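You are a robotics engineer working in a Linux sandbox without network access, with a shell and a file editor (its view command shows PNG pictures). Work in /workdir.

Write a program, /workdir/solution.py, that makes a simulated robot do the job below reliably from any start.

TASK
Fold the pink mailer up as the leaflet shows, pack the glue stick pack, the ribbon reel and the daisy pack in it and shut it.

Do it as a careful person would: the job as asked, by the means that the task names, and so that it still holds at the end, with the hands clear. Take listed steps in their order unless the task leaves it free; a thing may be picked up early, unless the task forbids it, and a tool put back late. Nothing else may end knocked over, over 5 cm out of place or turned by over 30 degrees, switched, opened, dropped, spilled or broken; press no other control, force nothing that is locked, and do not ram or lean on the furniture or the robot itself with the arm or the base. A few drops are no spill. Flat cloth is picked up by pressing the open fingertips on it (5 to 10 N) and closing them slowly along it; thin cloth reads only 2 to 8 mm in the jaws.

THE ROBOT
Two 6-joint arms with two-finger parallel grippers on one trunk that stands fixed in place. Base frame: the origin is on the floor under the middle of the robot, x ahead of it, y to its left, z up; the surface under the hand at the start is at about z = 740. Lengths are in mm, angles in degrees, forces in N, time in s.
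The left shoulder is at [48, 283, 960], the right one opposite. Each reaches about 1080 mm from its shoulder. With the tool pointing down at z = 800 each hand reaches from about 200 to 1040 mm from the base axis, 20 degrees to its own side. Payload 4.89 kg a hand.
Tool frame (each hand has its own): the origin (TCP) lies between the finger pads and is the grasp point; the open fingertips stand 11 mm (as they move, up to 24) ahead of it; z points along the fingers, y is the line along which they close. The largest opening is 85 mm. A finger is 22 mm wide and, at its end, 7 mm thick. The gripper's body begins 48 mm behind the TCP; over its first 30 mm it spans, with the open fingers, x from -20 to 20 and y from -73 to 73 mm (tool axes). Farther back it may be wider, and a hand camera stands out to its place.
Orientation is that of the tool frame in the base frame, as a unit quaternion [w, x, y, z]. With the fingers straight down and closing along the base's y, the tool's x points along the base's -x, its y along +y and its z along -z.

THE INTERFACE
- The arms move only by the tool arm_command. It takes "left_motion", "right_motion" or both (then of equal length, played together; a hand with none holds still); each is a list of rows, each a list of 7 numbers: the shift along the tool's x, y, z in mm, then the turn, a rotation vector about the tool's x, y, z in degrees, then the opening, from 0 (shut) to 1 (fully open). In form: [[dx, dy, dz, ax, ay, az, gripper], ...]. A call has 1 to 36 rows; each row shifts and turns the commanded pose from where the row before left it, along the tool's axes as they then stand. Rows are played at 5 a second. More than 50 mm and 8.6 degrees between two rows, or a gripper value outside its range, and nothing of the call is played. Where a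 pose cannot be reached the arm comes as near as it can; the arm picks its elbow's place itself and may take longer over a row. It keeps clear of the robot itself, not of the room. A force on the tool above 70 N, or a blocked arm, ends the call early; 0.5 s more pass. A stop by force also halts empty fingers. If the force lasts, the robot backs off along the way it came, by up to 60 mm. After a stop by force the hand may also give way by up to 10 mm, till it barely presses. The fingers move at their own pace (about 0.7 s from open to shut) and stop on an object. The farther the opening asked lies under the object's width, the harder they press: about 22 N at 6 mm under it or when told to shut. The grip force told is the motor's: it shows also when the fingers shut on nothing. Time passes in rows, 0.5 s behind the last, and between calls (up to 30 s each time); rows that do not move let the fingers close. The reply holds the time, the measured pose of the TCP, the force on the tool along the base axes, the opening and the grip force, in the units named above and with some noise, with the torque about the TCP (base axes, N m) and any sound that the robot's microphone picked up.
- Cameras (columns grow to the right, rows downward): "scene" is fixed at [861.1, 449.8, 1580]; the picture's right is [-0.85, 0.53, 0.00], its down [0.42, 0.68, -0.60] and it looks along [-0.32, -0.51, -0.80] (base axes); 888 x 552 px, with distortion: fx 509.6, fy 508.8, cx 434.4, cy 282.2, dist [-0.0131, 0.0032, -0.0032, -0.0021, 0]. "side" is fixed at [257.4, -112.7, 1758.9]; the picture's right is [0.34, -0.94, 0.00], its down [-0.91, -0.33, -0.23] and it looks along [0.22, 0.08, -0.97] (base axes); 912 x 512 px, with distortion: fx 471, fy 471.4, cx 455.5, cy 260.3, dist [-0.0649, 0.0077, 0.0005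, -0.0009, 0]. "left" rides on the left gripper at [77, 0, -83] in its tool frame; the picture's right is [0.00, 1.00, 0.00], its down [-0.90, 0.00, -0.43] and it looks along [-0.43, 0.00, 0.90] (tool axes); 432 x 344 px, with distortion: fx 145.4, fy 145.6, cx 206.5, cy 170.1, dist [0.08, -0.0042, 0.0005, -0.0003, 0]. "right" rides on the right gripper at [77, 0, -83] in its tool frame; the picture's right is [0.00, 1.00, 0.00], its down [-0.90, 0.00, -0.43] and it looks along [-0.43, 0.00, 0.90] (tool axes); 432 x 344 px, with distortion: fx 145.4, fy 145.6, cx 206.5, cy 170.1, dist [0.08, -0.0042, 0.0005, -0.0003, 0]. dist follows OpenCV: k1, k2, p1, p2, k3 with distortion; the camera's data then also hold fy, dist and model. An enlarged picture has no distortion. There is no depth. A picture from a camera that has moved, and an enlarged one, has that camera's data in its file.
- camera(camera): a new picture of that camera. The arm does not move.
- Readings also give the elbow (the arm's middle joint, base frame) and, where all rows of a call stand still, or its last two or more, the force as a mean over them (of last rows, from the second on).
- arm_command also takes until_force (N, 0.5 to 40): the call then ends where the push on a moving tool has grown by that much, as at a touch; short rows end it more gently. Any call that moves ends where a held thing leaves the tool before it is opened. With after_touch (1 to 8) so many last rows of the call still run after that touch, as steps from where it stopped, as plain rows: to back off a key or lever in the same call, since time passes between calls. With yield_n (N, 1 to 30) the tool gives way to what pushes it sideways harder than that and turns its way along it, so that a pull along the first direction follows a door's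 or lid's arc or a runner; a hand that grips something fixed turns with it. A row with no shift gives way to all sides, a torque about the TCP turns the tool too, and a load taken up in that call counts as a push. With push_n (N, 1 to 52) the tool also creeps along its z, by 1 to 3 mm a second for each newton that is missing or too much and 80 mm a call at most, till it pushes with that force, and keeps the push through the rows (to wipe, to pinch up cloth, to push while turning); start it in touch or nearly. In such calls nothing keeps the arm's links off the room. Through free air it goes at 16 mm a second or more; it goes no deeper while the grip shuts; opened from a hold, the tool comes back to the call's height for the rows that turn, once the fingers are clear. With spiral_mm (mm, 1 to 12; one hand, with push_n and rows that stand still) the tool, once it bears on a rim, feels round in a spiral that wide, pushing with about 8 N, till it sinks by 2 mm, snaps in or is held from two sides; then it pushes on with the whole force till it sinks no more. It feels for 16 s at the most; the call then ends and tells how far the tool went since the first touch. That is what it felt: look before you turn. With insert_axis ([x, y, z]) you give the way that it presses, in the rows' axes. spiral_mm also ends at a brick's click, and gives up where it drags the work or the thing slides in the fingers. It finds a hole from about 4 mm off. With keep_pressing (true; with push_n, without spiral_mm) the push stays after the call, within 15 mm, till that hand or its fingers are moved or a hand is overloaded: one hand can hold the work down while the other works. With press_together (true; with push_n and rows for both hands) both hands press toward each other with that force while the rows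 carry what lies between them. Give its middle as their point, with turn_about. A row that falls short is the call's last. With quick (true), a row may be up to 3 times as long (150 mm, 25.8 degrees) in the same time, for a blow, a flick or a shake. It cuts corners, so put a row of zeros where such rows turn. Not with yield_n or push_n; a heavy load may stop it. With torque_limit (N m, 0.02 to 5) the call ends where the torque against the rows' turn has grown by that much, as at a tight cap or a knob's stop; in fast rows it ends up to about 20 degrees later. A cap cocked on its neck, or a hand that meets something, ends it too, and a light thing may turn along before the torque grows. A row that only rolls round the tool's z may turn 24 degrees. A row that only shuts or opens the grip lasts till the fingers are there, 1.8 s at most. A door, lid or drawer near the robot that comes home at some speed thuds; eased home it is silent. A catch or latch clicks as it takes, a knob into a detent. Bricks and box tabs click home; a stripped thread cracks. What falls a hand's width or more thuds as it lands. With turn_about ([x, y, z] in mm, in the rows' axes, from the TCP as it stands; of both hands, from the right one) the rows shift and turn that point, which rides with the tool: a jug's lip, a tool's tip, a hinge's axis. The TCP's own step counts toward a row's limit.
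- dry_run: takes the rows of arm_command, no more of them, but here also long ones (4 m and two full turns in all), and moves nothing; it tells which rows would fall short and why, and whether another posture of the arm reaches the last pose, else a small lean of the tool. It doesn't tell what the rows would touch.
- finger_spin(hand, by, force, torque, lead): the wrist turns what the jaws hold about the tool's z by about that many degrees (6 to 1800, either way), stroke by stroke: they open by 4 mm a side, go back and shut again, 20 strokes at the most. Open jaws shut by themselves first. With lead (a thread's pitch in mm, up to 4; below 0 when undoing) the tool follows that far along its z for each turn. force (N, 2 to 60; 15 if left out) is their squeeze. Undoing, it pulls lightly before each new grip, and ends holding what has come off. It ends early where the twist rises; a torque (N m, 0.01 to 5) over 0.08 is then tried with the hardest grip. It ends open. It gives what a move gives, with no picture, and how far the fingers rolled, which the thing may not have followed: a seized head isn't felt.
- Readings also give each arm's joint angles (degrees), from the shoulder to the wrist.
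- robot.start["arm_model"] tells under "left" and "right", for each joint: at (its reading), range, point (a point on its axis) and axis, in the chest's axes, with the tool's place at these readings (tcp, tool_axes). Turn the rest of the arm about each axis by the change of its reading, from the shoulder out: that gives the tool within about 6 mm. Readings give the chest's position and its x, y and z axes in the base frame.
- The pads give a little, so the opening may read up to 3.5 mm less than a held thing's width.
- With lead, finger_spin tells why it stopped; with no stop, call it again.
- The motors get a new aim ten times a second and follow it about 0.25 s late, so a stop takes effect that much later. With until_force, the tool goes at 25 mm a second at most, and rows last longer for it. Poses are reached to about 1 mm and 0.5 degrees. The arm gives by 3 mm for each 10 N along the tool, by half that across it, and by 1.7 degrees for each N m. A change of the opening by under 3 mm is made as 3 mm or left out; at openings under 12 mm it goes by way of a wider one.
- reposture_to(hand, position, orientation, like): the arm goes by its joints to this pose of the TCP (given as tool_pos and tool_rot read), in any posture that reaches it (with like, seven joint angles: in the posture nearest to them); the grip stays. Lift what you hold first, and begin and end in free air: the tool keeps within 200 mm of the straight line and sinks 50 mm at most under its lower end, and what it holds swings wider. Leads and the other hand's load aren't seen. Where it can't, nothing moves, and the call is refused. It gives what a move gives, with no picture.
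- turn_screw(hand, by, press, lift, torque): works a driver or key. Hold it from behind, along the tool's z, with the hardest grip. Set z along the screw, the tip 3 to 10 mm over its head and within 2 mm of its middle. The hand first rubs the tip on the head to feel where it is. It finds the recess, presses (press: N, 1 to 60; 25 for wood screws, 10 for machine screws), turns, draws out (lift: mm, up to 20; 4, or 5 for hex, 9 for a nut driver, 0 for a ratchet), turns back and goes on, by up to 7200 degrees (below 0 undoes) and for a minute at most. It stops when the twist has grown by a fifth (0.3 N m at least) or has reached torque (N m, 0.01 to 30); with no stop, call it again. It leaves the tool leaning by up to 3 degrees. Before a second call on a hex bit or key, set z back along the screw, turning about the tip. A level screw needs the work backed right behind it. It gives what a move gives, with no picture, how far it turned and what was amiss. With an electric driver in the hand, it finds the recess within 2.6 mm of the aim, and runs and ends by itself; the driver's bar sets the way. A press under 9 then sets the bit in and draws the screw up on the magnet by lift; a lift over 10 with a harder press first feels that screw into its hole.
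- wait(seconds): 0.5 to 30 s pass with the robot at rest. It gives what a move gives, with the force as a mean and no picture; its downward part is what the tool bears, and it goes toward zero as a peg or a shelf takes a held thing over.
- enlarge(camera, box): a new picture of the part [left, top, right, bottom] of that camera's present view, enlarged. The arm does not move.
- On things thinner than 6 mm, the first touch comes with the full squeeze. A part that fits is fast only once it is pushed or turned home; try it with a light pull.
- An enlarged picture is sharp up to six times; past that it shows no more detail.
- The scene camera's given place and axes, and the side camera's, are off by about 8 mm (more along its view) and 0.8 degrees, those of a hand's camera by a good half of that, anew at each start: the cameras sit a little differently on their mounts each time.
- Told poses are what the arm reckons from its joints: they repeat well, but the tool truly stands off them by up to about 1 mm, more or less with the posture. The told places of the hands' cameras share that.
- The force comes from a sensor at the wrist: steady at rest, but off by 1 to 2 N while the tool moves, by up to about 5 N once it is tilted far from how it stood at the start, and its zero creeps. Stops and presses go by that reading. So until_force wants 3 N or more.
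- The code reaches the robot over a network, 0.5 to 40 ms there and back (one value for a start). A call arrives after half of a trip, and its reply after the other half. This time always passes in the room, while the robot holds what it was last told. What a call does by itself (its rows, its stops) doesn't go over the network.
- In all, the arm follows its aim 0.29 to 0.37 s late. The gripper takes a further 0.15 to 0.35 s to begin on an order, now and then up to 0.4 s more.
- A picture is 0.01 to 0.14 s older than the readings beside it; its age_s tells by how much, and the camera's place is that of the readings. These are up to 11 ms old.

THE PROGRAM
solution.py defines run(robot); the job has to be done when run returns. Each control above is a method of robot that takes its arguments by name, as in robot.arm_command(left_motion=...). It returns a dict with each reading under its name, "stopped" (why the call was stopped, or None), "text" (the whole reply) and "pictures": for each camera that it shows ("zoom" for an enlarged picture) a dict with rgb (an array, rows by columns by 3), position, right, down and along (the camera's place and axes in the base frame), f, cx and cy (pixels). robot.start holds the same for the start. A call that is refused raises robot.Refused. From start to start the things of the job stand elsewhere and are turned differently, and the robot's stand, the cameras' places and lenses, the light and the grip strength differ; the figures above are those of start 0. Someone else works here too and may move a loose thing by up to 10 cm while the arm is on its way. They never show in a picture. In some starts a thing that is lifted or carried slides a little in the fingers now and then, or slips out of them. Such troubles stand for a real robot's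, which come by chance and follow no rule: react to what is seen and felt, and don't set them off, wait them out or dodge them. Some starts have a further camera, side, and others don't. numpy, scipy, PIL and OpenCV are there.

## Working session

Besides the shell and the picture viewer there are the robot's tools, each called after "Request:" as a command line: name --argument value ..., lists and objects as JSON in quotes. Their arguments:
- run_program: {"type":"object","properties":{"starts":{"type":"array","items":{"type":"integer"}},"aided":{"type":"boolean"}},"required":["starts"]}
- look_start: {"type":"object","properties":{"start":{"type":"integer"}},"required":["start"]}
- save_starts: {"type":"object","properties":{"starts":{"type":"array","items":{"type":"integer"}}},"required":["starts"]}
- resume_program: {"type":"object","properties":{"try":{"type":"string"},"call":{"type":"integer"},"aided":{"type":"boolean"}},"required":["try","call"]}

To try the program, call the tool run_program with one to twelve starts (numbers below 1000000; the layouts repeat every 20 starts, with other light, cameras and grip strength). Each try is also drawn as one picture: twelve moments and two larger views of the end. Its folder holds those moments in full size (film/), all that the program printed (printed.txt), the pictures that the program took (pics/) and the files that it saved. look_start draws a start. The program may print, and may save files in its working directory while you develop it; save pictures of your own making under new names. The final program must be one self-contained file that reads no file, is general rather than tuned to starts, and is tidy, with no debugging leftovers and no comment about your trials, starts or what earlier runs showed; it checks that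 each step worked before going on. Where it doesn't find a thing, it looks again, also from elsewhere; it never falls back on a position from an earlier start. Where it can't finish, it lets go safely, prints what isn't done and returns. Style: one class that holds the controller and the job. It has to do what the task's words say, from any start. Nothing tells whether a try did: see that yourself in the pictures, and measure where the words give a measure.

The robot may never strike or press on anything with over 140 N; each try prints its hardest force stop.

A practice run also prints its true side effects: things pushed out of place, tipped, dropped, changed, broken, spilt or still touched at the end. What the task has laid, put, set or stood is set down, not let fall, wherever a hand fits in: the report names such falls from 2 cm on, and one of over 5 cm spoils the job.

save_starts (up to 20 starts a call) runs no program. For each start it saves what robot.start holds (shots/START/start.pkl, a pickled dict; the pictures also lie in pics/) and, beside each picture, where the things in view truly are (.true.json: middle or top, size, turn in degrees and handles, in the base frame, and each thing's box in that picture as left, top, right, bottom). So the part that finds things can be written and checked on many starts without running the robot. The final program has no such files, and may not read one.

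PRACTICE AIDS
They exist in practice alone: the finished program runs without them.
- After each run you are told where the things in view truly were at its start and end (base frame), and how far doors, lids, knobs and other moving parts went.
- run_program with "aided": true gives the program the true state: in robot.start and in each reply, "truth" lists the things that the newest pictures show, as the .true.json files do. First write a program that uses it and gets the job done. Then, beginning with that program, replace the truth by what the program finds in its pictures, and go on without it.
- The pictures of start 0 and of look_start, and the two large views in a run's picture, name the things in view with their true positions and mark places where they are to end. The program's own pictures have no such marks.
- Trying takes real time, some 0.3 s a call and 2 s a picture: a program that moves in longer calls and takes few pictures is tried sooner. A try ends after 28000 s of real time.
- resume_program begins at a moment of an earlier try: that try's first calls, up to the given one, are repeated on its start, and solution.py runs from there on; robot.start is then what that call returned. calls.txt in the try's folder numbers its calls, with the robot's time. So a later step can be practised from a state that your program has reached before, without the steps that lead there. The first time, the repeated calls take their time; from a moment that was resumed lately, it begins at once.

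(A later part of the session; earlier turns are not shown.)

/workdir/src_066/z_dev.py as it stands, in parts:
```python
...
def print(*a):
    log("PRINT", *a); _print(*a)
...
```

View /workdir/o3.png

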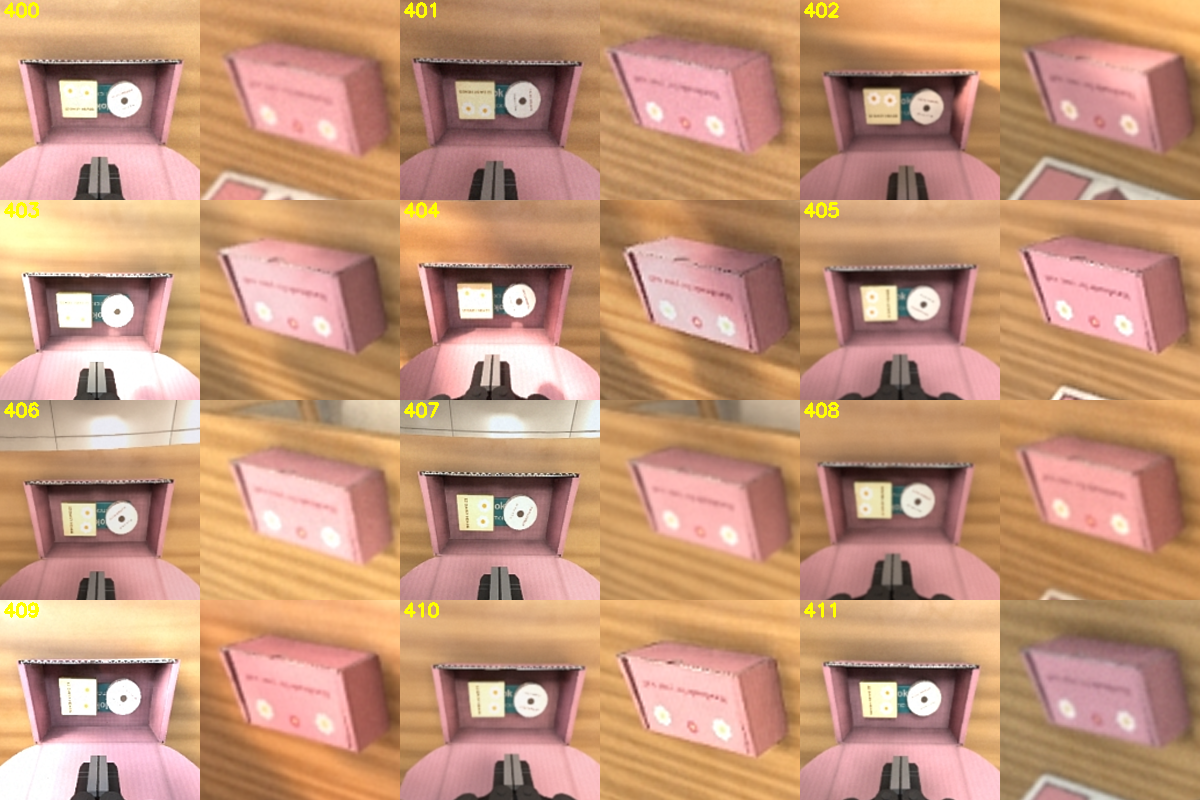

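```bash
cd /workdir; cat runs/066_start405/printed.txt; python3 - <<'E'
L=[l.split() for l in open('/workdir/runs/066_start405/calls.txt')]
s=''
for l in L[:130]:
    s+=(f" {l[0]}@{float(l[1]):.0f}" if l[3]!='camera' else ' c')
print(s)
E
ls runs/066_start405/film; ls runs/066_start405/pics/*scene.png | xargs -n1 basename | tr '\n' ' '
```

```text
Trouble: the front wall is not between the fingers
The mailer is folded, packed and shut.
 1@11 c c c c 6@15 c c c c 11@23 12@26 c 14@28 c 16@30 17@31 18@34 19@35 20@36 21@37 22@38 23@40 24@42 25@45 26@48 c 28@50 c 30@51 31@53 32@55 33@56 34@57 35@58 36@60 37@62 38@63 39@66 40@72 c c c c 45@75 46@77 47@79 c c c c 52@84 53@86 54@87 55@88 56@91 57@94 58@96 59@98 60@103 61@105 62@108 63@109 64@114 65@117 c c c c 70@123 71@127 72@128 73@129 74@131 75@132 76@136 77@138 78@140 79@145 80@147 c c c c 85@152 86@154 87@155 88@158 89@162 90@165 91@167 92@168 93@170 94@190 95@193 96@196 97@200 c c c c 102@205 103@208 104@210 105@216 106@220 c c c c 111@224 c c c c 116@230 117@237 118@238 119@240 120@243 121@244 c c c c 126@250 127@258 128@262 129@265 130@271
00_0s.png
01_33s.png
02_72s.png
03_96s.png
04_129s.png
05_190s.png
06_273s.png
07_380s.png
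08_438s.png
09_476s.png
10_538s.png
11_582s.png
000_scene.png 003_scene.png 008_scene.png 051_scene.png 059_scene.png 083_scene.png 102_scene.png 122_scene.png 132_scene.png 137_scene.png 148_scene.png 210_scene.png 217_scene.png 234_scene.png 238_scene.png 261_scene.png 284_scene.png 307_scene.png 331_scene.png 340_scene.png 
```

```bash
cd /workdir; python3 -c "
import cv2,glob,numpy as np,os
F=sorted(glob.glob('runs/066_start405/pics/*.png'),key=lambda f:int(os.path.basename(f).split('_')[0]))
F=[f for f in F if 122<=int(os.path.basename(f).split('_')[0])<=141]
I=[]
for f in F[:12]:
    i=cv2.resize(cv2.imread(f),(320,230)); cv2.putText(i,os.path.basename(f),(3,16),0,.5,(0,255,255),2); I.append(i)
while len(I)%4: I.append(I[0]*0)
cv2.imwrite('o2.png',np.vstack([np.hstack(I[i:i+4]) for i in range(0,len(I),4)]))"
```

```text
(no output)
```

View /workdir/o2.png

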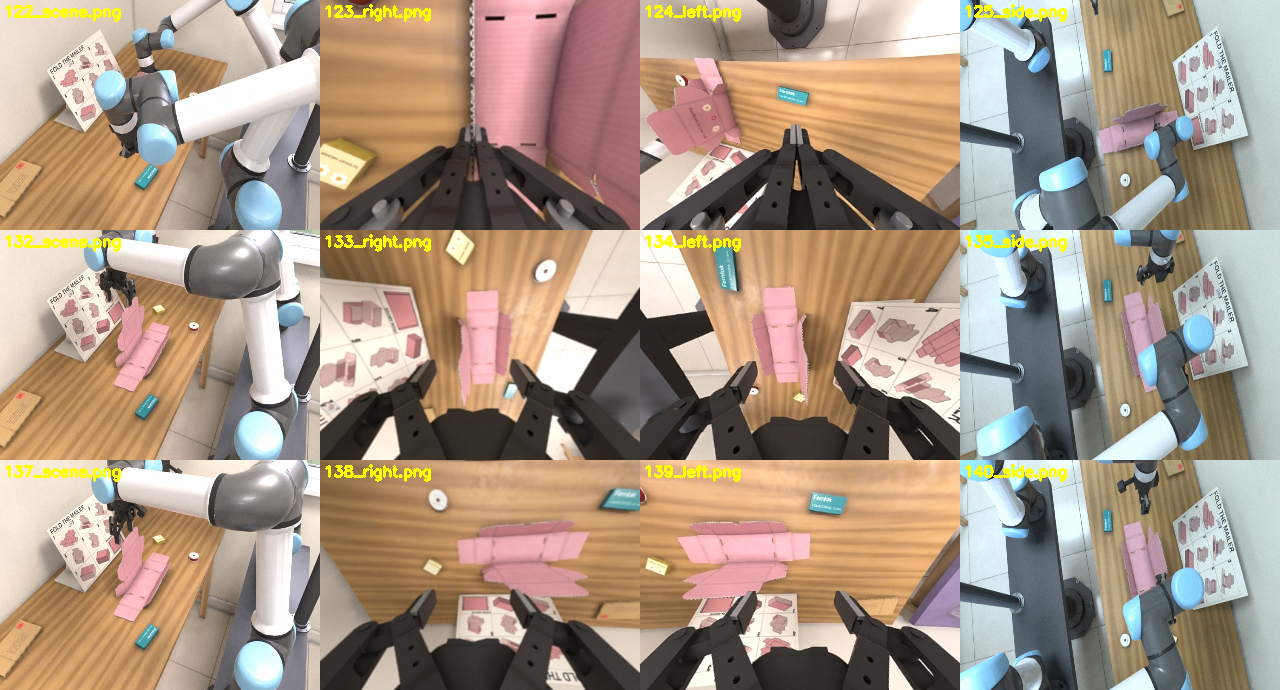

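```bash
cd /workdir; python3 - <<'E'
import re,glob,collections,numpy as np
W=collections.defaultdict(list)
for f in glob.glob('runs/06[35]*/log.txt')+glob.glob('runs/056*/log.txt'):
    for l in open(f):
        m=re.match(r'\[\d+\] (carry|hold_front|raise_front|raise_back|crease_back|crease_flap|tuck_wings|fold_side):(\d+)',l)
        if m:
            for p in l.split('|')[1:]:
                w=re.search(r' w([\d.]+)',p)
                if w and float(w.group(1))<6.3: W[m.group(1)].append((float(w.group(1)),f[5:17]))
for k,v in W.items():
    v.sort(); print(k,len(v),v[:4],np.percentile([a for a,_ in v],[10,50,90]),v[-3:])
E
```

```text
raise_front 36 [(2.6, '056_start239'), (2.7, '056_start226'), (2.7, '063_start243'), (2.7, '065_start269')] [2.75 3.15 3.25] [(3.3, '063_start271'), (3.3, '065_start260'), (3.3, '065_start266')]
carry 76 [(2.6, '056_start239'), (2.6, '056_start239'), (2.6, '063_start246'), (2.6, '063_start246')] [2.7 2.9 3.2] [(3.2, '065_start255'), (3.2, '065_start255'), (3.3, '065_start266')]
raise_back 72 [(2.6, '056_start239'), (2.6, '056_start239'), (2.6, '063_start246'), (2.6, '063_start246')] [2.7  2.8  3.09] [(3.2, '065_start264'), (3.3, '063_start271'), (3.3, '065_start266')]
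hold_front 90 [(2.6, '056_start239'), (2.6, '056_start239'), (2.6, '063_start246'), (2.6, '063_start246')] [2.7  2.9  3.11] [(3.2, '065_start255'), (3.2, '065_start264'), (3.3, '063_start271')]
crease_back 72 [(2.6, '056_start239'), (2.6, '063_start246'), (2.6, '065_start260'), (2.7, '056_start226')] [2.71 3.   3.2 ] [(3.3, '063_start271'), (3.3, '065_start260'), (3.3, '065_start266')]
fold_side 72 [(2.6, '056_start239'), (2.6, '056_start239'), (2.6, '063_start246'), (2.6, '065_start260')] [2.7 2.8 2.9] [(3.2, '063_start250'), (3.2, '065_start264'), (3.3, '063_start246')]
crease_flap 102 [(2.6, '056_start239'), (2.6, '056_start239'), (2.6, '056_start239'), (2.6, '063_start246')] [2.7 2.9 3.2] [(3.3, '065_start260'), (3.3, '065_start266'), (3.3, '065_start266')]
tuck_wings 204 [(2.6, '056_start239'), (2.6, '056_start239'), (2.6, '056_start239'), (2.6, '056_start239')] [2.7 2.9 3.2] [(3.3, '065_start266'), (3.3, '065_start266'), (3.3, '065_start266')]
```

Request:
run_program --starts '[412,413,414,415,416,417,418,419,427,431,442,445]'

```text
start 412: the program ran to its end; ended at 562 s after 303 calls; force stops 0; side effects: none; picture: runs/067_start412/film.png
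truly, at the start (base frame, mm): pink mailer middle [567.0, 130.0, 741.0], turned -68.0 degrees; glue stick pack middle [518.0, 485.0, 748.0], turned 77.0 degrees; pink mailer inside top [571.0, 131.0, 743.0], turned -68.0 degrees; ribbon reel middle [567.0, -223.0, 749.0], turned 177.0 degrees; daisy pack middle [537.0, -337.0, 749.0], turned -92.0 degrees; pink mailer left lid wing middle [688.0, 297.0, 741.0], turned to 0.0 degrees (shut 90.0, open 0.0); pink mailer left back ear middle [603.0, 273.0, 741.0], turned to 0.0 degrees (shut 90.0, open 0.0); pink mailer left wall top middle [505.0, 283.0, 741.0], turned to 0.0 degrees (shut 90.0, open 0.0); pink mailer left inner wall middle [493.0, 315.0, 741.0], turned to 0.0 degrees (shut 90.0, open 0.0); pink mailer left outer wall middle [518.0, 250.0, 741.0], turned to -0.0 degrees (shut 90.0, open 0.0); pink mailer lid middle [729.0, 195.0, 741.0], turned to -0.0 degrees (shut 90.0, open 0.0); pink mailer back wall middle [649.0, 163.0, 741.0], turned to -0.0 degrees (shut 90.0, open 0.0); pink mailer tuck flap middle [806.0, 226.0, 741.0], turned to -0.0 degrees (shut 90.0, open 0.0); pink mailer left front ear middle [442.0, 209.0, 741.0], turned to -0.0 degrees (shut 90.0, open 0.0); pink mailer right inner wall middle [641.0, -55.0, 741.0], turned to 0.0 degrees (shut 90.0, open 0.0); pink mailer right wall top middle [628.0, -23.0, 741.0], turned to 0.0 degrees (shut 90.0, open 0.0)
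truly, at the end (base frame, mm): pink mailer right wall top middle [593.0, -95.0, 805.0], turned to 88.7 degrees (shut 90.0, open 0.0); pink mailer left wall top middle [596.0, 95.0, 805.0], turned to 89.6 degrees (shut 90.0, open 0.0); pink mailer right outer wall middle [593.0, -98.0, 773.0], turned to 89.6 degrees (shut 90.0, open 0.0); pink mailer left outer wall middle [596.0, 99.0, 773.0], turned to 89.6 degrees (shut 90.0, open 0.0); pink mailer right inner wall middle [594.0, -91.0, 774.0], turned to 90.7 degrees (shut 90.0, open 0.0); pink mailer left inner wall middle [596.0, 91.0, 774.0], turned to 89.8 degrees (shut 90.0, open 0.0)
truly, parts that move: pink mailer left lid wing turns from 90 (shut) to 0 (open) degrees: 0 at the start, 0 to 96.4 on the way, 89 at the end; pink mailer left back ear turns from 90 (shut) to 0 (open) degrees: 0 at the start, -57 to 161.9 on the way, 89.5 at the end; pink mailer left wall top turns from 90 (shut) to 0 (open) degrees: 0 at the start, 0 to 98.6 on the way, 89.6 at the end; pink mailer left inner wall turns from 90 (shut) to 0 (open) degrees: 0 at the start, 0 to 108.9 on the way, 89.8 at the end; pink mailer left outer wall turns from 90 (shut) to 0 (open) degrees: -0 at the start, -1.5 to 90.5 on the way, 89.6 at the end; pink mailer lid turns from 90 (shut) to 0 (open) degrees: -0 at the start, -49.9 to 91.5 on the way, 91.4 at the end; pink mailer back wall turns from 90 (shut) to 0 (open) degrees: -0 at the start, -0.2 to 155.6 on the way, 91 at the end; pink mailer tuck flap turns from 90 (shut) to 0 (open) degrees: -0 at the start, -2.3 to 126.6 on the way, 88.2 at the end
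The mailer is folded, packed and shut.

start 413: the program ran to its end; ended at 674 s after 387 calls; force stops 0; side effects: none; picture: runs/067_start413/film.png
truly, at the start (base frame, mm): pink mailer middle [528.0, 73.0, 741.0], turned -73.0 degrees; glue stick pack middle [628.0, 407.0, 748.0], turned -49.0 degrees; pink mailer inside top [532.0, 75.0, 743.0], turned -73.0 degrees; ribbon reel middle [659.0, -320.0, 749.0], turned -141.0 degrees; daisy pack middle [807.0, -140.0, 749.0], turned 93.0 degrees; pink mailer left back ear middle [575.0, 214.0, 741.0], turned to 0.0 degrees (shut 90.0, open 0.0); pink mailer left lid wing middle [662.0, 231.0, 741.0], turned to 0.0 degrees (shut 90.0, open 0.0); pink mailer left inner wall middle [469.0, 263.0, 741.0], turned to 0.0 degrees (shut 90.0, open 0.0); pink mailer left wall top middle [479.0, 231.0, 741.0], turned to 0.0 degrees (shut 90.0, open 0.0); pink mailer left outer wall middle [489.0, 197.0, 741.0], turned to -0.0 degrees (shut 90.0, open 0.0); pink mailer back wall middle [612.0, 100.0, 741.0], turned to -0.0 degrees (shut 90.0, open 0.0); pink mailer lid middle [695.0, 126.0, 741.0], turned to -0.0 degrees (shut 90.0, open 0.0); pink mailer left front ear middle [410.0, 162.0, 741.0], turned to -0.0 degrees (shut 90.0, open 0.0); pink mailer right inner wall middle [588.0, -117.0, 741.0], turned to 0.0 degrees (shut 90.0, open 0.0); pink mailer tuck flap middle [774.0, 150.0, 741.0], turned to -0.0 degrees (shut 90.0, open 0.0); pink mailer right wall top middle [577.0, -84.0, 741.0], turned to 0.0 degrees (shut 90.0, open 0.0)
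truly, at the end (base frame, mm): pink mailer right wall top middle [592.0, -99.0, 805.0], turned to 88.5 degrees (shut 90.0, open 0.0); pink mailer left wall top middle [593.0, 92.0, 805.0], turned to 87.6 degrees (shut 90.0, open 0.0); pink mailer right outer wall middle [592.0, -102.0, 773.0], turned to 89.6 degrees (shut 90.0, open 0.0); pink mailer right inner wall middle [592.0, -95.0, 774.0], turned to 90.9 degrees (shut 90.0, open 0.0); pink mailer right lid wing middle [593.0, -91.0, 779.0], turned to 89.0 degrees (shut 90.0, open 0.0); pink mailer left outer wall middle [593.0, 95.0, 773.0], turned to 89.6 degrees (shut 90.0, open 0.0); pink mailer left inner wall middle [593.0, 88.0, 774.0], turned to 91.8 degrees (shut 90.0, open 0.0); pink mailer left lid wing middle [594.0, 84.0, 779.0], turned to 89.0 degrees (shut 90.0, open 0.0); pink mailer front wall middle [536.0, -3.0, 773.0], turned to 89.3 degrees (shut 90.0, open 0.0); pink mailer lid middle [593.0, -3.0, 802.0], turned to 91.3 degrees (shut 90.0, open 0.0); pink mailer tuck flap middle [539.0, -3.0, 772.0], turned to 88.3 degrees (shut 90.0, open 0.0)
truly, parts that move: pink mailer left back ear turns from 90 (shut) to 0 (open) degrees: 0 at the start, -58.9 to 158.4 on the way, 89.5 at the end; pink mailer left lid wing turns from 90 (shut) to 0 (open) degrees: 0 at the start, -0.3 to 95.8 on the way, 89 at the end; pink mailer left inner wall turns from 90 (shut) to 0 (open) degrees: 0 at the start, 0 to 110.6 on the way, 91.8 at the end; pink mailer left wall top turns from 90 (shut) to 0 (open) degrees: 0 at the start, 0 to 99.3 on the way, 87.6 at the end; pink mailer left outer wall turns from 90 (shut) to 0 (open) degrees: -0 at the start, -0.3 to 90.5 on the way, 89.6 at the end; pink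 mailer back wall turns from 90 (shut) to 0 (open) degrees: -0 at the start, -0.2 to 156.2 on the way, 91.1 at the end; pink mailer lid turns from 90 (shut) to 0 (open) degrees: -0 at the start, -50.1 to 91.3 on the way, 91.3 at the end; pink mailer left front ear turns from 90 (shut) to 0 (open) degrees: -0 at the start, -0 to 166.9 on the way, 89.5 at the end
Trouble: the daisy pack slipped from the fingers
Trouble: the ribbon reel slipped from the fingers
The mailer is folded, packed and shut.

start 414: the program ran to its end; ended at 553 s after 295 calls; force stops 0; side effects: none; picture: runs/067_start414/film.png
truly, at the start (base frame, mm): pink mailer middle [551.0, -69.0, 741.0], turned -92.0 degrees; glue stick pack middle [592.0, 287.0, 748.0], turned 16.0 degrees; pink mailer inside top [555.0, -69.0, 743.0], turned -92.0 degrees; ribbon reel middle [499.0, -401.0, 749.0], turned 79.0 degrees; daisy pack middle [617.0, -387.0, 749.0], turned 105.0 degrees; pink mailer left wall top middle [558.0, 96.0, 741.0], turned to 0.0 degrees (shut 90.0, open 0.0); pink mailer left inner wall middle [560.0, 130.0, 741.0], turned to 0.0 degrees (shut 90.0, open 0.0); pink mailer left outer wall middle [557.0, 61.0, 741.0], turned to -0.0 degrees (shut 90.0, open 0.0); pink mailer left front ear middle [470.0, 55.0, 741.0], turned to -0.0 degrees (shut 90.0, open 0.0); pink mailer left back ear middle [643.0, 48.0, 741.0], turned to 0.0 degrees (shut 90.0, open 0.0); pink mailer front wall middle [464.0, -65.0, 741.0], turned to 0.0 degrees (shut 90.0, open 0.0); pink mailer left lid wing middle [731.0, 34.0, 741.0], turned to 0.0 degrees (shut 90.0, open 0.0); pink mailer back wall middle [640.0, -72.0, 741.0], turned to -0.0 degrees (shut 90.0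, open 0.0); pink mailer right inner wall middle [543.0, -268.0, 741.0], turned to 0.0 degrees (shut 90.0, open 0.0); pink mailer right wall top middle [545.0, -234.0, 741.0], turned to 0.0 degrees (shut 90.0, open 0.0); pink mailer lid middle [726.0, -76.0, 741.0], turned to -0.0 degrees (shut 90.0, open 0.0)
truly, at the end (base frame, mm): pink mailer right wall top middle [595.0, -98.0, 805.0], turned to 85.7 degrees (shut 90.0, open 0.0); pink mailer left wall top middle [597.0, 92.0, 805.0], turned to 90.0 degrees (shut 90.0, open 0.0); pink mailer right outer wall middle [595.0, -101.0, 773.0], turned to 89.6 degrees (shut 90.0, open 0.0); pink mailer right inner wall middle [595.0, -94.0, 774.0], turned to 93.7 degrees (shut 90.0, open 0.0); pink mailer left outer wall middle [598.0, 96.0, 773.0], turned to 89.6 degrees (shut 90.0, open 0.0); pink mailer right lid wing middle [597.0, -90.0, 779.0], turned to 89.0 degrees (shut 90.0, open 0.0); pink mailer left inner wall middle [597.0, 89.0, 774.0], turned to 89.4 degrees (shut 90.0, open 0.0); pink mailer front wall middle [540.0, -2.0, 773.0], turned to 89.3 degrees (shut 90.0, open 0.0)
truly, parts that move: pink mailer left wall top turns from 90 (shut) to 0 (open) degrees: 0 at the start, 0 to 99.7 on the way, 90 at the end; pink mailer left inner wall turns from 90 (shut) to 0 (open) degrees: 0 at the start, 0 to 103.2 on the way, 89.4 at the end; pink mailer left outer wall turns from 90 (shut) to 0 (open) degrees: -0 at the start, -0.1 to 90.4 on the way, 89.6 at the end; pink mailer left front ear turns from 90 (shut) to 0 (open) degrees: -0 at the start, -0 to 164.2 on the way, 89.5 at the end; pink mailer left back ear turns from 90 (shut) to 0 (open) degrees: 0 at the start, -53.7 to 158.2 on the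 way, 89.5 at the end; pink mailer front wall turns from 90 (shut) to 0 (open) degrees: 0 at the start, 0 to 89.7 on the way, 89.3 at the end; pink mailer left lid wing turns from 90 (shut) to 0 (open) degrees: 0 at the start, -4.9 to 95.3 on the way, 89 at the end; pink mailer back wall turns from 90 (shut) to 0 (open) degrees: -0 at the start, -0.2 to 154.6 on the way, 91 at the end
The mailer is folded, packed and shut.

start 415: the program ran to its end; ended at 556 s after 300 calls; force stops 0; side effects: none; picture: runs/067_start415/film.png
truly, at the start (base frame, mm): pink mailer middle [609.0, -27.0, 741.0], turned 121.0 degrees; glue stick pack middle [594.0, 276.0, 748.0], turned 127.0 degrees; pink mailer inside top [605.0, -29.0, 743.0], turned 121.0 degrees; ribbon reel middle [604.0, -444.0, 749.0], turned 118.0 degrees; daisy pack middle [651.0, -302.0, 749.0], turned 98.0 degrees; pink mailer right inner wall middle [507.0, 144.0, 741.0], turned to 0.0 degrees (shut 90.0, open 0.0); pink mailer right wall top middle [524.0, 115.0, 741.0], turned to 0.0 degrees (shut 90.0, open 0.0); pink mailer left lid wing middle [515.0, -211.0, 741.0], turned to 0.0 degrees (shut 90.0, open 0.0); pink mailer right outer wall middle [542.0, 85.0, 741.0], turned to -0.0 degrees (shut 90.0, open 0.0); pink mailer right front ear middle [622.0, 121.0, 741.0], turned to -0.0 degrees (shut 90.0, open 0.0); pink mailer right back ear middle [473.0, 32.0, 741.0], turned to 0.0 degrees (shut 90.0, open 0.0); pink mailer left back ear middle [596.0, -174.0, 741.0], turned to 0.0 degrees (shut 90.0, open 0.0); pink mailer front wall middle [684.0, 18.0, 741.0], turned to 0.0 degrees (shut 90.0, open 0.0); pink mailer tuck flap middle [388.0, -159.0, 741.0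], turned to -0.0 degrees (shut 90.0, open 0.0); pink mailer left inner wall middle [711.0, -198.0, 741.0], turned to 0.0 degrees (shut 90.0, open 0.0); pink mailer lid middle [459.0, -116.0, 741.0], turned to -0.0 degrees (shut 90.0, open 0.0)
truly, at the end (base frame, mm): pink mailer left wall top middle [602.0, 96.0, 805.0], turned to 88.2 degrees (shut 90.0, open 0.0); pink mailer right wall top middle [598.0, -95.0, 805.0], turned to 88.0 degrees (shut 90.0, open 0.0); pink mailer left outer wall middle [602.0, 99.0, 773.0], turned to 89.6 degrees (shut 90.0, open 0.0); pink mailer right outer wall middle [598.0, -98.0, 773.0], turned to 89.6 degrees (shut 90.0, open 0.0); pink mailer left inner wall middle [602.0, 92.0, 774.0], turned to 91.2 degrees (shut 90.0, open 0.0); pink mailer left lid wing middle [603.0, 88.0, 779.0], turned to 89.0 degrees (shut 90.0, open 0.0); pink mailer right inner wall middle [598.0, -91.0, 774.0], turned to 91.3 degrees (shut 90.0, open 0.0); pink mailer right lid wing middle [600.0, -87.0, 779.0], turned to 89.0 degrees (shut 90.0, open 0.0)
truly, parts that move: pink mailer right inner wall turns from 90 (shut) to 0 (open) degrees: 0 at the start, 0 to 110.3 on the way, 91.3 at the end; pink mailer right wall top turns from 90 (shut) to 0 (open) degrees: 0 at the start, 0 to 99 on the way, 88 at the end; pink mailer left lid wing turns from 90 (shut) to 0 (open) degrees: 0 at the start, -5 to 95.3 on the way, 89 at the end; pink mailer right outer wall turns from 90 (shut) to 0 (open) degrees: -0 at the start, -0.7 to 90.4 on the way, 89.6 at the end; pink mailer right front ear turns from 90 (shut) to 0 (open) degrees: -0 at the start, -0 to 162.7 on the way, 89.5 at the end; pink mailer right back ear turns from 90 (shut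) to 0 (open) degrees: 0 at the start, -55.5 to 159.2 on the way, 89.5 at the end; pink mailer left back ear turns from 90 (shut) to 0 (open) degrees: 0 at the start, -55.5 to 160.7 on the way, 89.5 at the end; pink mailer front wall turns from 90 (shut) to 0 (open) degrees: 0 at the start, 0 to 89.8 on the way, 89.3 at the end
The mailer is folded, packed and shut.

start 416: the program ran to its end; ended at 630 s after 339 calls; force stops 0; side effects: none; picture: runs/067_start416/film.png
truly, at the start (base frame, mm): pink mailer middle [491.0, -43.0, 741.0], turned -107.0 degrees; glue stick pack middle [477.0, 254.0, 748.0], turned -17.0 degrees; pink mailer inside top [495.0, -44.0, 743.0], turned -107.0 degrees; ribbon reel middle [428.0, -323.0, 749.0], turned -149.0 degrees; daisy pack middle [660.0, -399.0, 749.0], turned 12.0 degrees; pink mailer left wall top middle [539.0, 115.0, 741.0], turned to 0.0 degrees (shut 90.0, open 0.0); pink mailer left outer wall middle [528.0, 81.0, 741.0], turned to -0.0 degrees (shut 90.0, open 0.0); pink mailer left inner wall middle [548.0, 147.0, 741.0], turned to 0.0 degrees (shut 90.0, open 0.0); pink mailer left back ear middle [609.0, 47.0, 741.0], turned to 0.0 degrees (shut 90.0, open 0.0); pink mailer left front ear middle [443.0, 97.0, 741.0], turned to -0.0 degrees (shut 90.0, open 0.0); pink mailer left lid wing middle [690.0, 12.0, 741.0], turned to 0.0 degrees (shut 90.0, open 0.0); pink mailer back wall middle [575.0, -69.0, 741.0], turned to -0.0 degrees (shut 90.0, open 0.0); pink mailer front wall middle [407.0, -18.0, 741.0], turned to 0.0 degrees (shut 90.0, open 0.0); pink mailer lid middle [658.0, -94.0, 741.0], turned to -0.0 degrees (shut 90.0, open 0.0); pink mailer right inner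 wall middle [433.0, -234.0, 741.0], turned to 0.0 degrees (shut 90.0, open 0.0); pink mailer right lid wing middle [626.0, -199.0, 741.0], turned to 0.0 degrees (shut 90.0, open 0.0)
truly, at the end (base frame, mm): pink mailer left wall top middle [596.0, 98.0, 805.0], turned to 87.5 degrees (shut 90.0, open 0.0); pink mailer right wall top middle [598.0, -93.0, 805.0], turned to 88.2 degrees (shut 90.0, open 0.0); pink mailer left outer wall middle [596.0, 101.0, 773.0], turned to 89.6 degrees (shut 90.0, open 0.0); pink mailer right outer wall middle [598.0, -96.0, 773.0], turned to 89.6 degrees (shut 90.0, open 0.0); pink mailer left inner wall middle [596.0, 94.0, 774.0], turned to 91.9 degrees (shut 90.0, open 0.0); pink mailer right inner wall middle [598.0, -89.0, 774.0], turned to 91.1 degrees (shut 90.0, open 0.0); pink mailer right lid wing middle [599.0, -85.0, 779.0], turned to 89.0 degrees (shut 90.0, open 0.0)
truly, parts that move: pink mailer left wall top turns from 90 (shut) to 0 (open) degrees: 0 at the start, 0 to 99.6 on the way, 87.5 at the end; pink mailer left outer wall turns from 90 (shut) to 0 (open) degrees: -0 at the start, -0 to 90.4 on the way, 89.6 at the end; pink mailer left inner wall turns from 90 (shut) to 0 (open) degrees: 0 at the start, 0 to 110.5 on the way, 91.9 at the end; pink mailer left back ear turns from 90 (shut) to 0 (open) degrees: 0 at the start, -55.8 to 159.6 on the way, 89.5 at the end; pink mailer left front ear turns from 90 (shut) to 0 (open) degrees: -0 at the start, -0 to 164.3 on the way, 89.5 at the end; pink mailer left lid wing turns from 90 (shut) to 0 (open) degrees: 0 at the start, -5.8 to 95.7 on the way, 89 at the end; pink mailer back wall turns from 90 (shut) to 0 (open) degrees: -0 at the start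, -0.2 to 155.2 on the way, 91 at the end; pink mailer front wall turns from 90 (shut) to 0 (open) degrees: 0 at the start, 0 to 89.7 on the way, 89.3 at the end
Trouble: the glue stick pack slipped from the fingers
The mailer is folded, packed and shut.

start 417: the program ran to its end; ended at 603 s after 324 calls; force stops 0; side effects: none; picture: runs/067_start417/film.png
truly, at the start (base frame, mm): pink mailer middle [581.0, 112.0, 741.0], turned -64.0 degrees; glue stick pack middle [634.0, 417.0, 748.0], turned -84.0 degrees; pink mailer inside top [584.0, 114.0, 743.0], turned -64.0 degrees; ribbon reel middle [527.0, -158.0, 749.0], turned -65.0 degrees; daisy pack middle [657.0, -224.0, 749.0], turned -34.0 degrees; pink mailer left lid wing middle [690.0, 287.0, 741.0], turned to 0.0 degrees (shut 90.0, open 0.0); pink mailer left back ear middle [607.0, 258.0, 741.0], turned to 0.0 degrees (shut 90.0, open 0.0); pink mailer left inner wall middle [494.0, 291.0, 741.0], turned to 0.0 degrees (shut 90.0, open 0.0); pink mailer left wall top middle [509.0, 260.0, 741.0], turned to 0.0 degrees (shut 90.0, open 0.0); pink mailer left outer wall middle [524.0, 229.0, 741.0], turned to -0.0 degrees (shut 90.0, open 0.0); pink mailer lid middle [738.0, 188.0, 741.0], turned to -0.0 degrees (shut 90.0, open 0.0); pink mailer tuck flap middle [812.0, 224.0, 741.0], turned to -0.0 degrees (shut 90.0, open 0.0); pink mailer back wall middle [660.0, 150.0, 741.0], turned to -0.0 degrees (shut 90.0, open 0.0); pink mailer right inner wall middle [668.0, -67.0, 741.0], turned to 0.0 degrees (shut 90.0, open 0.0); pink mailer right front ear middle [555.0, -34.0, 741.0], turned to -0.0 degrees (shut 90.0, open 0.0); pink mailer right wall top middle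 [653.0, -36.0, 741.0], turned to 0.0 degrees (shut 90.0, open 0.0)
truly, at the end (base frame, mm): pink mailer left wall top middle [594.0, 95.0, 805.0], turned to 87.7 degrees (shut 90.0, open 0.0); pink mailer right wall top middle [594.0, -95.0, 805.0], turned to 87.0 degrees (shut 90.0, open 0.0); pink mailer left outer wall middle [594.0, 98.0, 773.0], turned to 89.6 degrees (shut 90.0, open 0.0); pink mailer right outer wall middle [594.0, -99.0, 773.0], turned to 89.6 degrees (shut 90.0, open 0.0); pink mailer left inner wall middle [594.0, 91.0, 774.0], turned to 91.7 degrees (shut 90.0, open 0.0); pink mailer left lid wing middle [595.0, 87.0, 779.0], turned to 89.0 degrees (shut 90.0, open 0.0); pink mailer right inner wall middle [594.0, -92.0, 774.0], turned to 92.3 degrees (shut 90.0, open 0.0); pink mailer right lid wing middle [595.0, -88.0, 779.0], turned to 89.0 degrees (shut 90.0, open 0.0)
truly, parts that move: pink mailer left lid wing turns from 90 (shut) to 0 (open) degrees: 0 at the start, 0 to 96.5 on the way, 89 at the end; pink mailer left back ear turns from 90 (shut) to 0 (open) degrees: 0 at the start, -59.3 to 159.6 on the way, 89.5 at the end; pink mailer left inner wall turns from 90 (shut) to 0 (open) degrees: 0 at the start, 0 to 108.9 on the way, 91.7 at the end; pink mailer left wall top turns from 90 (shut) to 0 (open) degrees: 0 at the start, 0 to 99.4 on the way, 87.7 at the end; pink mailer left outer wall turns from 90 (shut) to 0 (open) degrees: -0 at the start, -2.1 to 90.4 on the way, 89.6 at the end; pink mailer lid turns from 90 (shut) to 0 (open) degrees: -0 at the start, -49.8 to 91.2 on the way, 91.2 at the end; pink mailer tuck flap turns from 90 (shut) to 0 (open) degrees: -0 at the start, -2.4 to 125.1 on the way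, 88.4 at the end; pink mailer back wall turns from 90 (shut) to 0 (open) degrees: -0 at the start, -0.3 to 156.3 on the way, 91.2 at the end
The mailer is folded, packed and shut.

start 418: the program ran to its end; ended at 543 s after 306 calls; force stops 0; side effects: none; picture: runs/067_start418/film.png
truly, at the start (base frame, mm): pink mailer middle [673.0, 109.0, 741.0], turned 24.0 degrees; glue stick pack middle [554.0, 516.0, 748.0], turned -17.0 degrees; pink mailer inside top [671.0, 112.0, 743.0], turned 24.0 degrees; ribbon reel middle [574.0, -320.0, 749.0], turned -141.0 degrees; daisy pack middle [609.0, -175.0, 749.0], turned 130.0 degrees; pink mailer left front ear middle [599.0, -19.0, 741.0], turned to -0.0 degrees (shut 90.0, open 0.0); pink mailer right lid wing middle [702.0, 313.0, 741.0], turned to 0.0 degrees (shut 90.0, open 0.0); pink mailer left inner wall middle [491.0, 27.0, 741.0], turned to 0.0 degrees (shut 90.0, open 0.0); pink mailer left wall top middle [522.0, 41.0, 741.0], turned to -0.0 degrees (shut 90.0, open 0.0); pink mailer tuck flap middle [568.0, 344.0, 741.0], turned to -0.0 degrees (shut 90.0, open 0.0); pink mailer left outer wall middle [554.0, 56.0, 741.0], turned to -0.0 degrees (shut 90.0, open 0.0); pink mailer lid middle [601.0, 268.0, 741.0], turned to -0.0 degrees (shut 90.0, open 0.0); pink mailer right back ear middle [747.0, 237.0, 741.0], turned to 0.0 degrees (shut 90.0, open 0.0); pink mailer front wall middle [708.0, 29.0, 741.0], turned to 0.0 degrees (shut 90.0, open 0.0); pink mailer back wall middle [637.0, 189.0, 741.0], turned to -0.0 degrees (shut 90.0, open 0.0); pink mailer left back ear middle [528.0, 139.0, 741.0], turned to 0.0 degrees (shut 90.0, open 0.0)
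truly, at the end (base frame, mm): pink mailer left wall top middle [594.0, 98.0, 805.0], turned to 84.6 degrees (shut 90.0, open 0.0); pink mailer right wall top middle [593.0, -92.0, 805.0], turned to 89.0 degrees (shut 90.0, open 0.0); pink mailer left outer wall middle [594.0, 102.0, 773.0], turned to 89.6 degrees (shut 90.0, open 0.0); pink mailer right outer wall middle [593.0, -96.0, 773.0], turned to 89.6 degrees (shut 90.0, open 0.0); pink mailer left inner wall middle [594.0, 94.0, 774.0], turned to 94.7 degrees (shut 90.0, open 0.0); pink mailer left lid wing middle [595.0, 90.0, 779.0], turned to 89.0 degrees (shut 90.0, open 0.0); pink mailer right inner wall middle [593.0, -88.0, 774.0], turned to 90.4 degrees (shut 90.0, open 0.0); pink mailer front wall middle [537.0, 3.0, 773.0], turned to 89.3 degrees (shut 90.0, open 0.0)
truly, parts that move: pink mailer left front ear turns from 90 (shut) to 0 (open) degrees: -0 at the start, -0 to 165.6 on the way, 89.5 at the end; pink mailer right lid wing turns from 90 (shut) to 0 (open) degrees: 0 at the start, -4.5 to 93.2 on the way, 89 at the end; pink mailer left inner wall turns from 90 (shut) to 0 (open) degrees: 0 at the start, 0 to 110.3 on the way, 94.7 at the end; pink mailer left wall top turns from 90 (shut) to 0 (open) degrees: -0 at the start, -0 to 98.3 on the way, 84.6 at the end; pink mailer tuck flap turns from 90 (shut) to 0 (open) degrees: -0 at the start, -2 to 124.8 on the way, 88.2 at the end; pink mailer left outer wall turns from 90 (shut) to 0 (open) degrees: -0 at the start, -0.3 to 90.5 on the way, 89.6 at the end; pink mailer lid turns from 90 (shut) to 0 (open) degrees: -0 at the start, -51 to 91.4 on the way, 91.4 at the end; pink mailer right back ear turns from 90 (shut) to 0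 (open) degrees: 0 at the start, -55.4 to 158.1 on the way, 89.5 at the end
The mailer is folded, packed and shut.

start 419: the program ran to its end; ended at 592 s after 319 calls; force stops 0; side effects: none; picture: runs/067_start419/film.png
truly, at the start (base frame, mm): pink mailer middle [677.0, 47.0, 741.0], turned -72.0 degrees; glue stick pack middle [687.0, 349.0, 748.0], turned 138.0 degrees; pink mailer inside top [681.0, 48.0, 743.0], turned -72.0 degrees; ribbon reel middle [729.0, -264.0, 749.0], turned 59.0 degrees; daisy pack middle [937.0, -144.0, 749.0], turned 165.0 degrees; pink mailer left inner wall middle [614.0, 236.0, 741.0], turned to 0.0 degrees (shut 90.0, open 0.0); pink mailer left wall top middle [625.0, 203.0, 741.0], turned to 0.0 degrees (shut 90.0, open 0.0); pink mailer left outer wall middle [636.0, 170.0, 741.0], turned to -0.0 degrees (shut 90.0, open 0.0); pink mailer left back ear middle [721.0, 188.0, 741.0], turned to 0.0 degrees (shut 90.0, open 0.0); pink mailer right front ear middle [632.0, -95.0, 741.0], turned to -0.0 degrees (shut 90.0, open 0.0); pink mailer left front ear middle [557.0, 133.0, 741.0], turned to -0.0 degrees (shut 90.0, open 0.0); pink mailer left lid wing middle [808.0, 206.0, 741.0], turned to 0.0 degrees (shut 90.0, open 0.0); pink mailer right inner wall middle [740.0, -142.0, 741.0], turned to 0.0 degrees (shut 90.0, open 0.0); pink mailer right wall top middle [729.0, -110.0, 741.0], turned to 0.0 degrees (shut 90.0, open 0.0); pink mailer right outer wall middle [718.0, -77.0, 741.0], turned to -0.0 degrees (shut 90.0, open 0.0); pink mailer front wall middle [594.0, 19.0, 741.0], turned to 0.0 degrees (shut 90.0, open 0.0)
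truly, at the end (base frame, mm): pink mailer left wall top middle [596.0, 98.0, 805.0], turned to 84.9 degrees (shut 90.0, open 0.0); pink mailer right wall top middle [601.0, -93.0, 805.0], turned to 87.4 degrees (shut 90.0, open 0.0); pink mailer left outer wall middle [596.0, 101.0, 773.0], turned to 89.6 degrees (shut 90.0, open 0.0); pink mailer left inner wall middle [597.0, 94.0, 774.0], turned to 94.5 degrees (shut 90.0, open 0.0); pink mailer left lid wing middle [597.0, 90.0, 779.0], turned to 89.0 degrees (shut 90.0, open 0.0); pink mailer right outer wall middle [601.0, -96.0, 773.0], turned to 89.6 degrees (shut 90.0, open 0.0); pink mailer right inner wall middle [601.0, -89.0, 774.0], turned to 92.0 degrees (shut 90.0, open 0.0); pink mailer right lid wing middle [602.0, -85.0, 779.0], turned to 89.0 degrees (shut 90.0, open 0.0)
truly, parts that move: pink mailer left inner wall turns from 90 (shut) to 0 (open) degrees: 0 at the start, 0 to 109.9 on the way, 94.5 at the end; pink mailer left wall top turns from 90 (shut) to 0 (open) degrees: 0 at the start, 0 to 99 on the way, 84.9 at the end; pink mailer left outer wall turns from 90 (shut) to 0 (open) degrees: -0 at the start, -0 to 90.5 on the way, 89.6 at the end; pink mailer left back ear turns from 90 (shut) to 0 (open) degrees: 0 at the start, -56.7 to 158 on the way, 89.5 at the end; pink mailer right front ear turns from 90 (shut) to 0 (open) degrees: -0 at the start, -0 to 163.7 on the way, 89.5 at the end; pink mailer left front ear turns from 90 (shut) to 0 (open) degrees: -0 at the start, -0 to 165.3 on the way, 89.5 at the end; pink mailer left lid wing turns from 90 (shut) to 0 (open) degrees: 0 at the start, 0 to 97 on the way, 89 at the end; pink mailer right inner wall turns from 90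 (shut) to 0 (open) degrees: 0 at the start, 0 to 111 on the way, 92 at the end
Trouble: the glue stick pack slipped from the fingers
The mailer is folded, packed and shut.

start 427: the program ran to its end; ended at 529 s after 285 calls; force stops 0; side effects: none; picture: runs/067_start427/film.png
truly, at the start (base frame, mm): pink mailer middle [736.0, -194.0, 741.0], turned -6.0 degrees; glue stick pack middle [640.0, 143.0, 748.0], turned 139.0 degrees; pink mailer inside top [737.0, -191.0, 743.0], turned -6.0 degrees; ribbon reel middle [617.0, -401.0, 749.0], turned -20.0 degrees; daisy pack middle [757.0, -413.0, 749.0], turned -13.0 degrees; pink mailer left lid wing middle [646.0, -9.0, 741.0], turned to 0.0 degrees (shut 90.0, open 0.0); pink mailer left front ear middle [607.0, -267.0, 741.0], turned to -0.0 degrees (shut 90.0, open 0.0); pink mailer left back ear middle [627.0, -95.0, 741.0], turned to 0.0 degrees (shut 90.0, open 0.0); pink mailer tuck flap middle [765.0, 61.0, 741.0], turned to -0.0 degrees (shut 90.0, open 0.0); pink mailer left inner wall middle [538.0, -172.0, 741.0], turned to 0.0 degrees (shut 90.0, open 0.0); pink mailer left wall top middle [572.0, -176.0, 741.0], turned to -0.0 degrees (shut 90.0, open 0.0); pink mailer left outer wall middle [607.0, -180.0, 741.0], turned to -0.0 degrees (shut 90.0, open 0.0); pink mailer lid middle [755.0, -21.0, 741.0], turned to -0.0 degrees (shut 90.0, open 0.0); pink mailer front wall middle [726.0, -282.0, 741.0], turned to 0.0 degrees (shut 90.0, open 0.0); pink mailer back wall middle [746.0, -107.0, 741.0], turned to -0.0 degrees (shut 90.0, open 0.0); pink mailer right lid wing middle [865.0, -33.0, 741.0], turned to 0.0 degrees (shut 90.0, open 0.0)
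truly, at the end (base frame, mm): pink mailer left wall top middle [610.0, 99.0, 805.0], turned to 81.6 degrees (shut 90.0, open 0.0); pink mailer right wall top middle [605.0, -91.0, 805.0], turned to 88.6 degrees (shut 90.0, open 0.0); pink mailer left outer wall middle [610.0, 103.0, 773.0], turned to 89.6 degrees (shut 90.0, open 0.0); pink mailer left inner wall middle [610.0, 96.0, 775.0], turned to 97.7 degrees (shut 90.0, open 0.0); pink mailer left lid wing middle [611.0, 92.0, 779.0], turned to 89.0 degrees (shut 90.0, open 0.0); pink mailer right outer wall middle [605.0, -94.0, 773.0], turned to 89.6 degrees (shut 90.0, open 0.0); pink mailer right inner wall middle [605.0, -87.0, 774.0], turned to 90.8 degrees (shut 90.0, open 0.0); pink mailer right lid wing middle [606.0, -83.0, 779.0], turned to 89.0 degrees (shut 90.0, open 0.0); pink mailer front wall middle [550.0, 6.0, 773.0], turned to 89.3 degrees (shut 90.0, open 0.0)
truly, parts that move: pink mailer left lid wing turns from 90 (shut) to 0 (open) degrees: 0 at the start, 0 to 96.5 on the way, 89 at the end; pink mailer left front ear turns from 90 (shut) to 0 (open) degrees: -0 at the start, -0 to 163.5 on the way, 89.5 at the end; pink mailer left back ear turns from 90 (shut) to 0 (open) degrees: 0 at the start, -55.5 to 155.3 on the way, 89.5 at the end; pink mailer tuck flap turns from 90 (shut) to 0 (open) degrees: -0 at the start, -2 to 122.1 on the way, 88.3 at the end; pink mailer left inner wall turns from 90 (shut) to 0 (open) degrees: 0 at the start, 0 to 110.3 on the way, 97.7 at the end; pink mailer left wall top turns from 90 (shut) to 0 (open) degrees: -0 at the start, -0 to 98.4 on the way, 81.6 at the end; pink mailer left outer wall turns from 90 (shut) to 0 (open) degrees: -0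 at the start, -0 to 90.4 on the way, 89.6 at the end; pink mailer lid turns from 90 (shut) to 0 (open) degrees: -0 at the start, -49.7 to 91.3 on the way, 91.3 at the end
The mailer is folded, packed and shut.

start 431: the program ran to its end; ended at 582 s after 315 calls; force stops 0; side effects: none; picture: runs/067_start431/film.png
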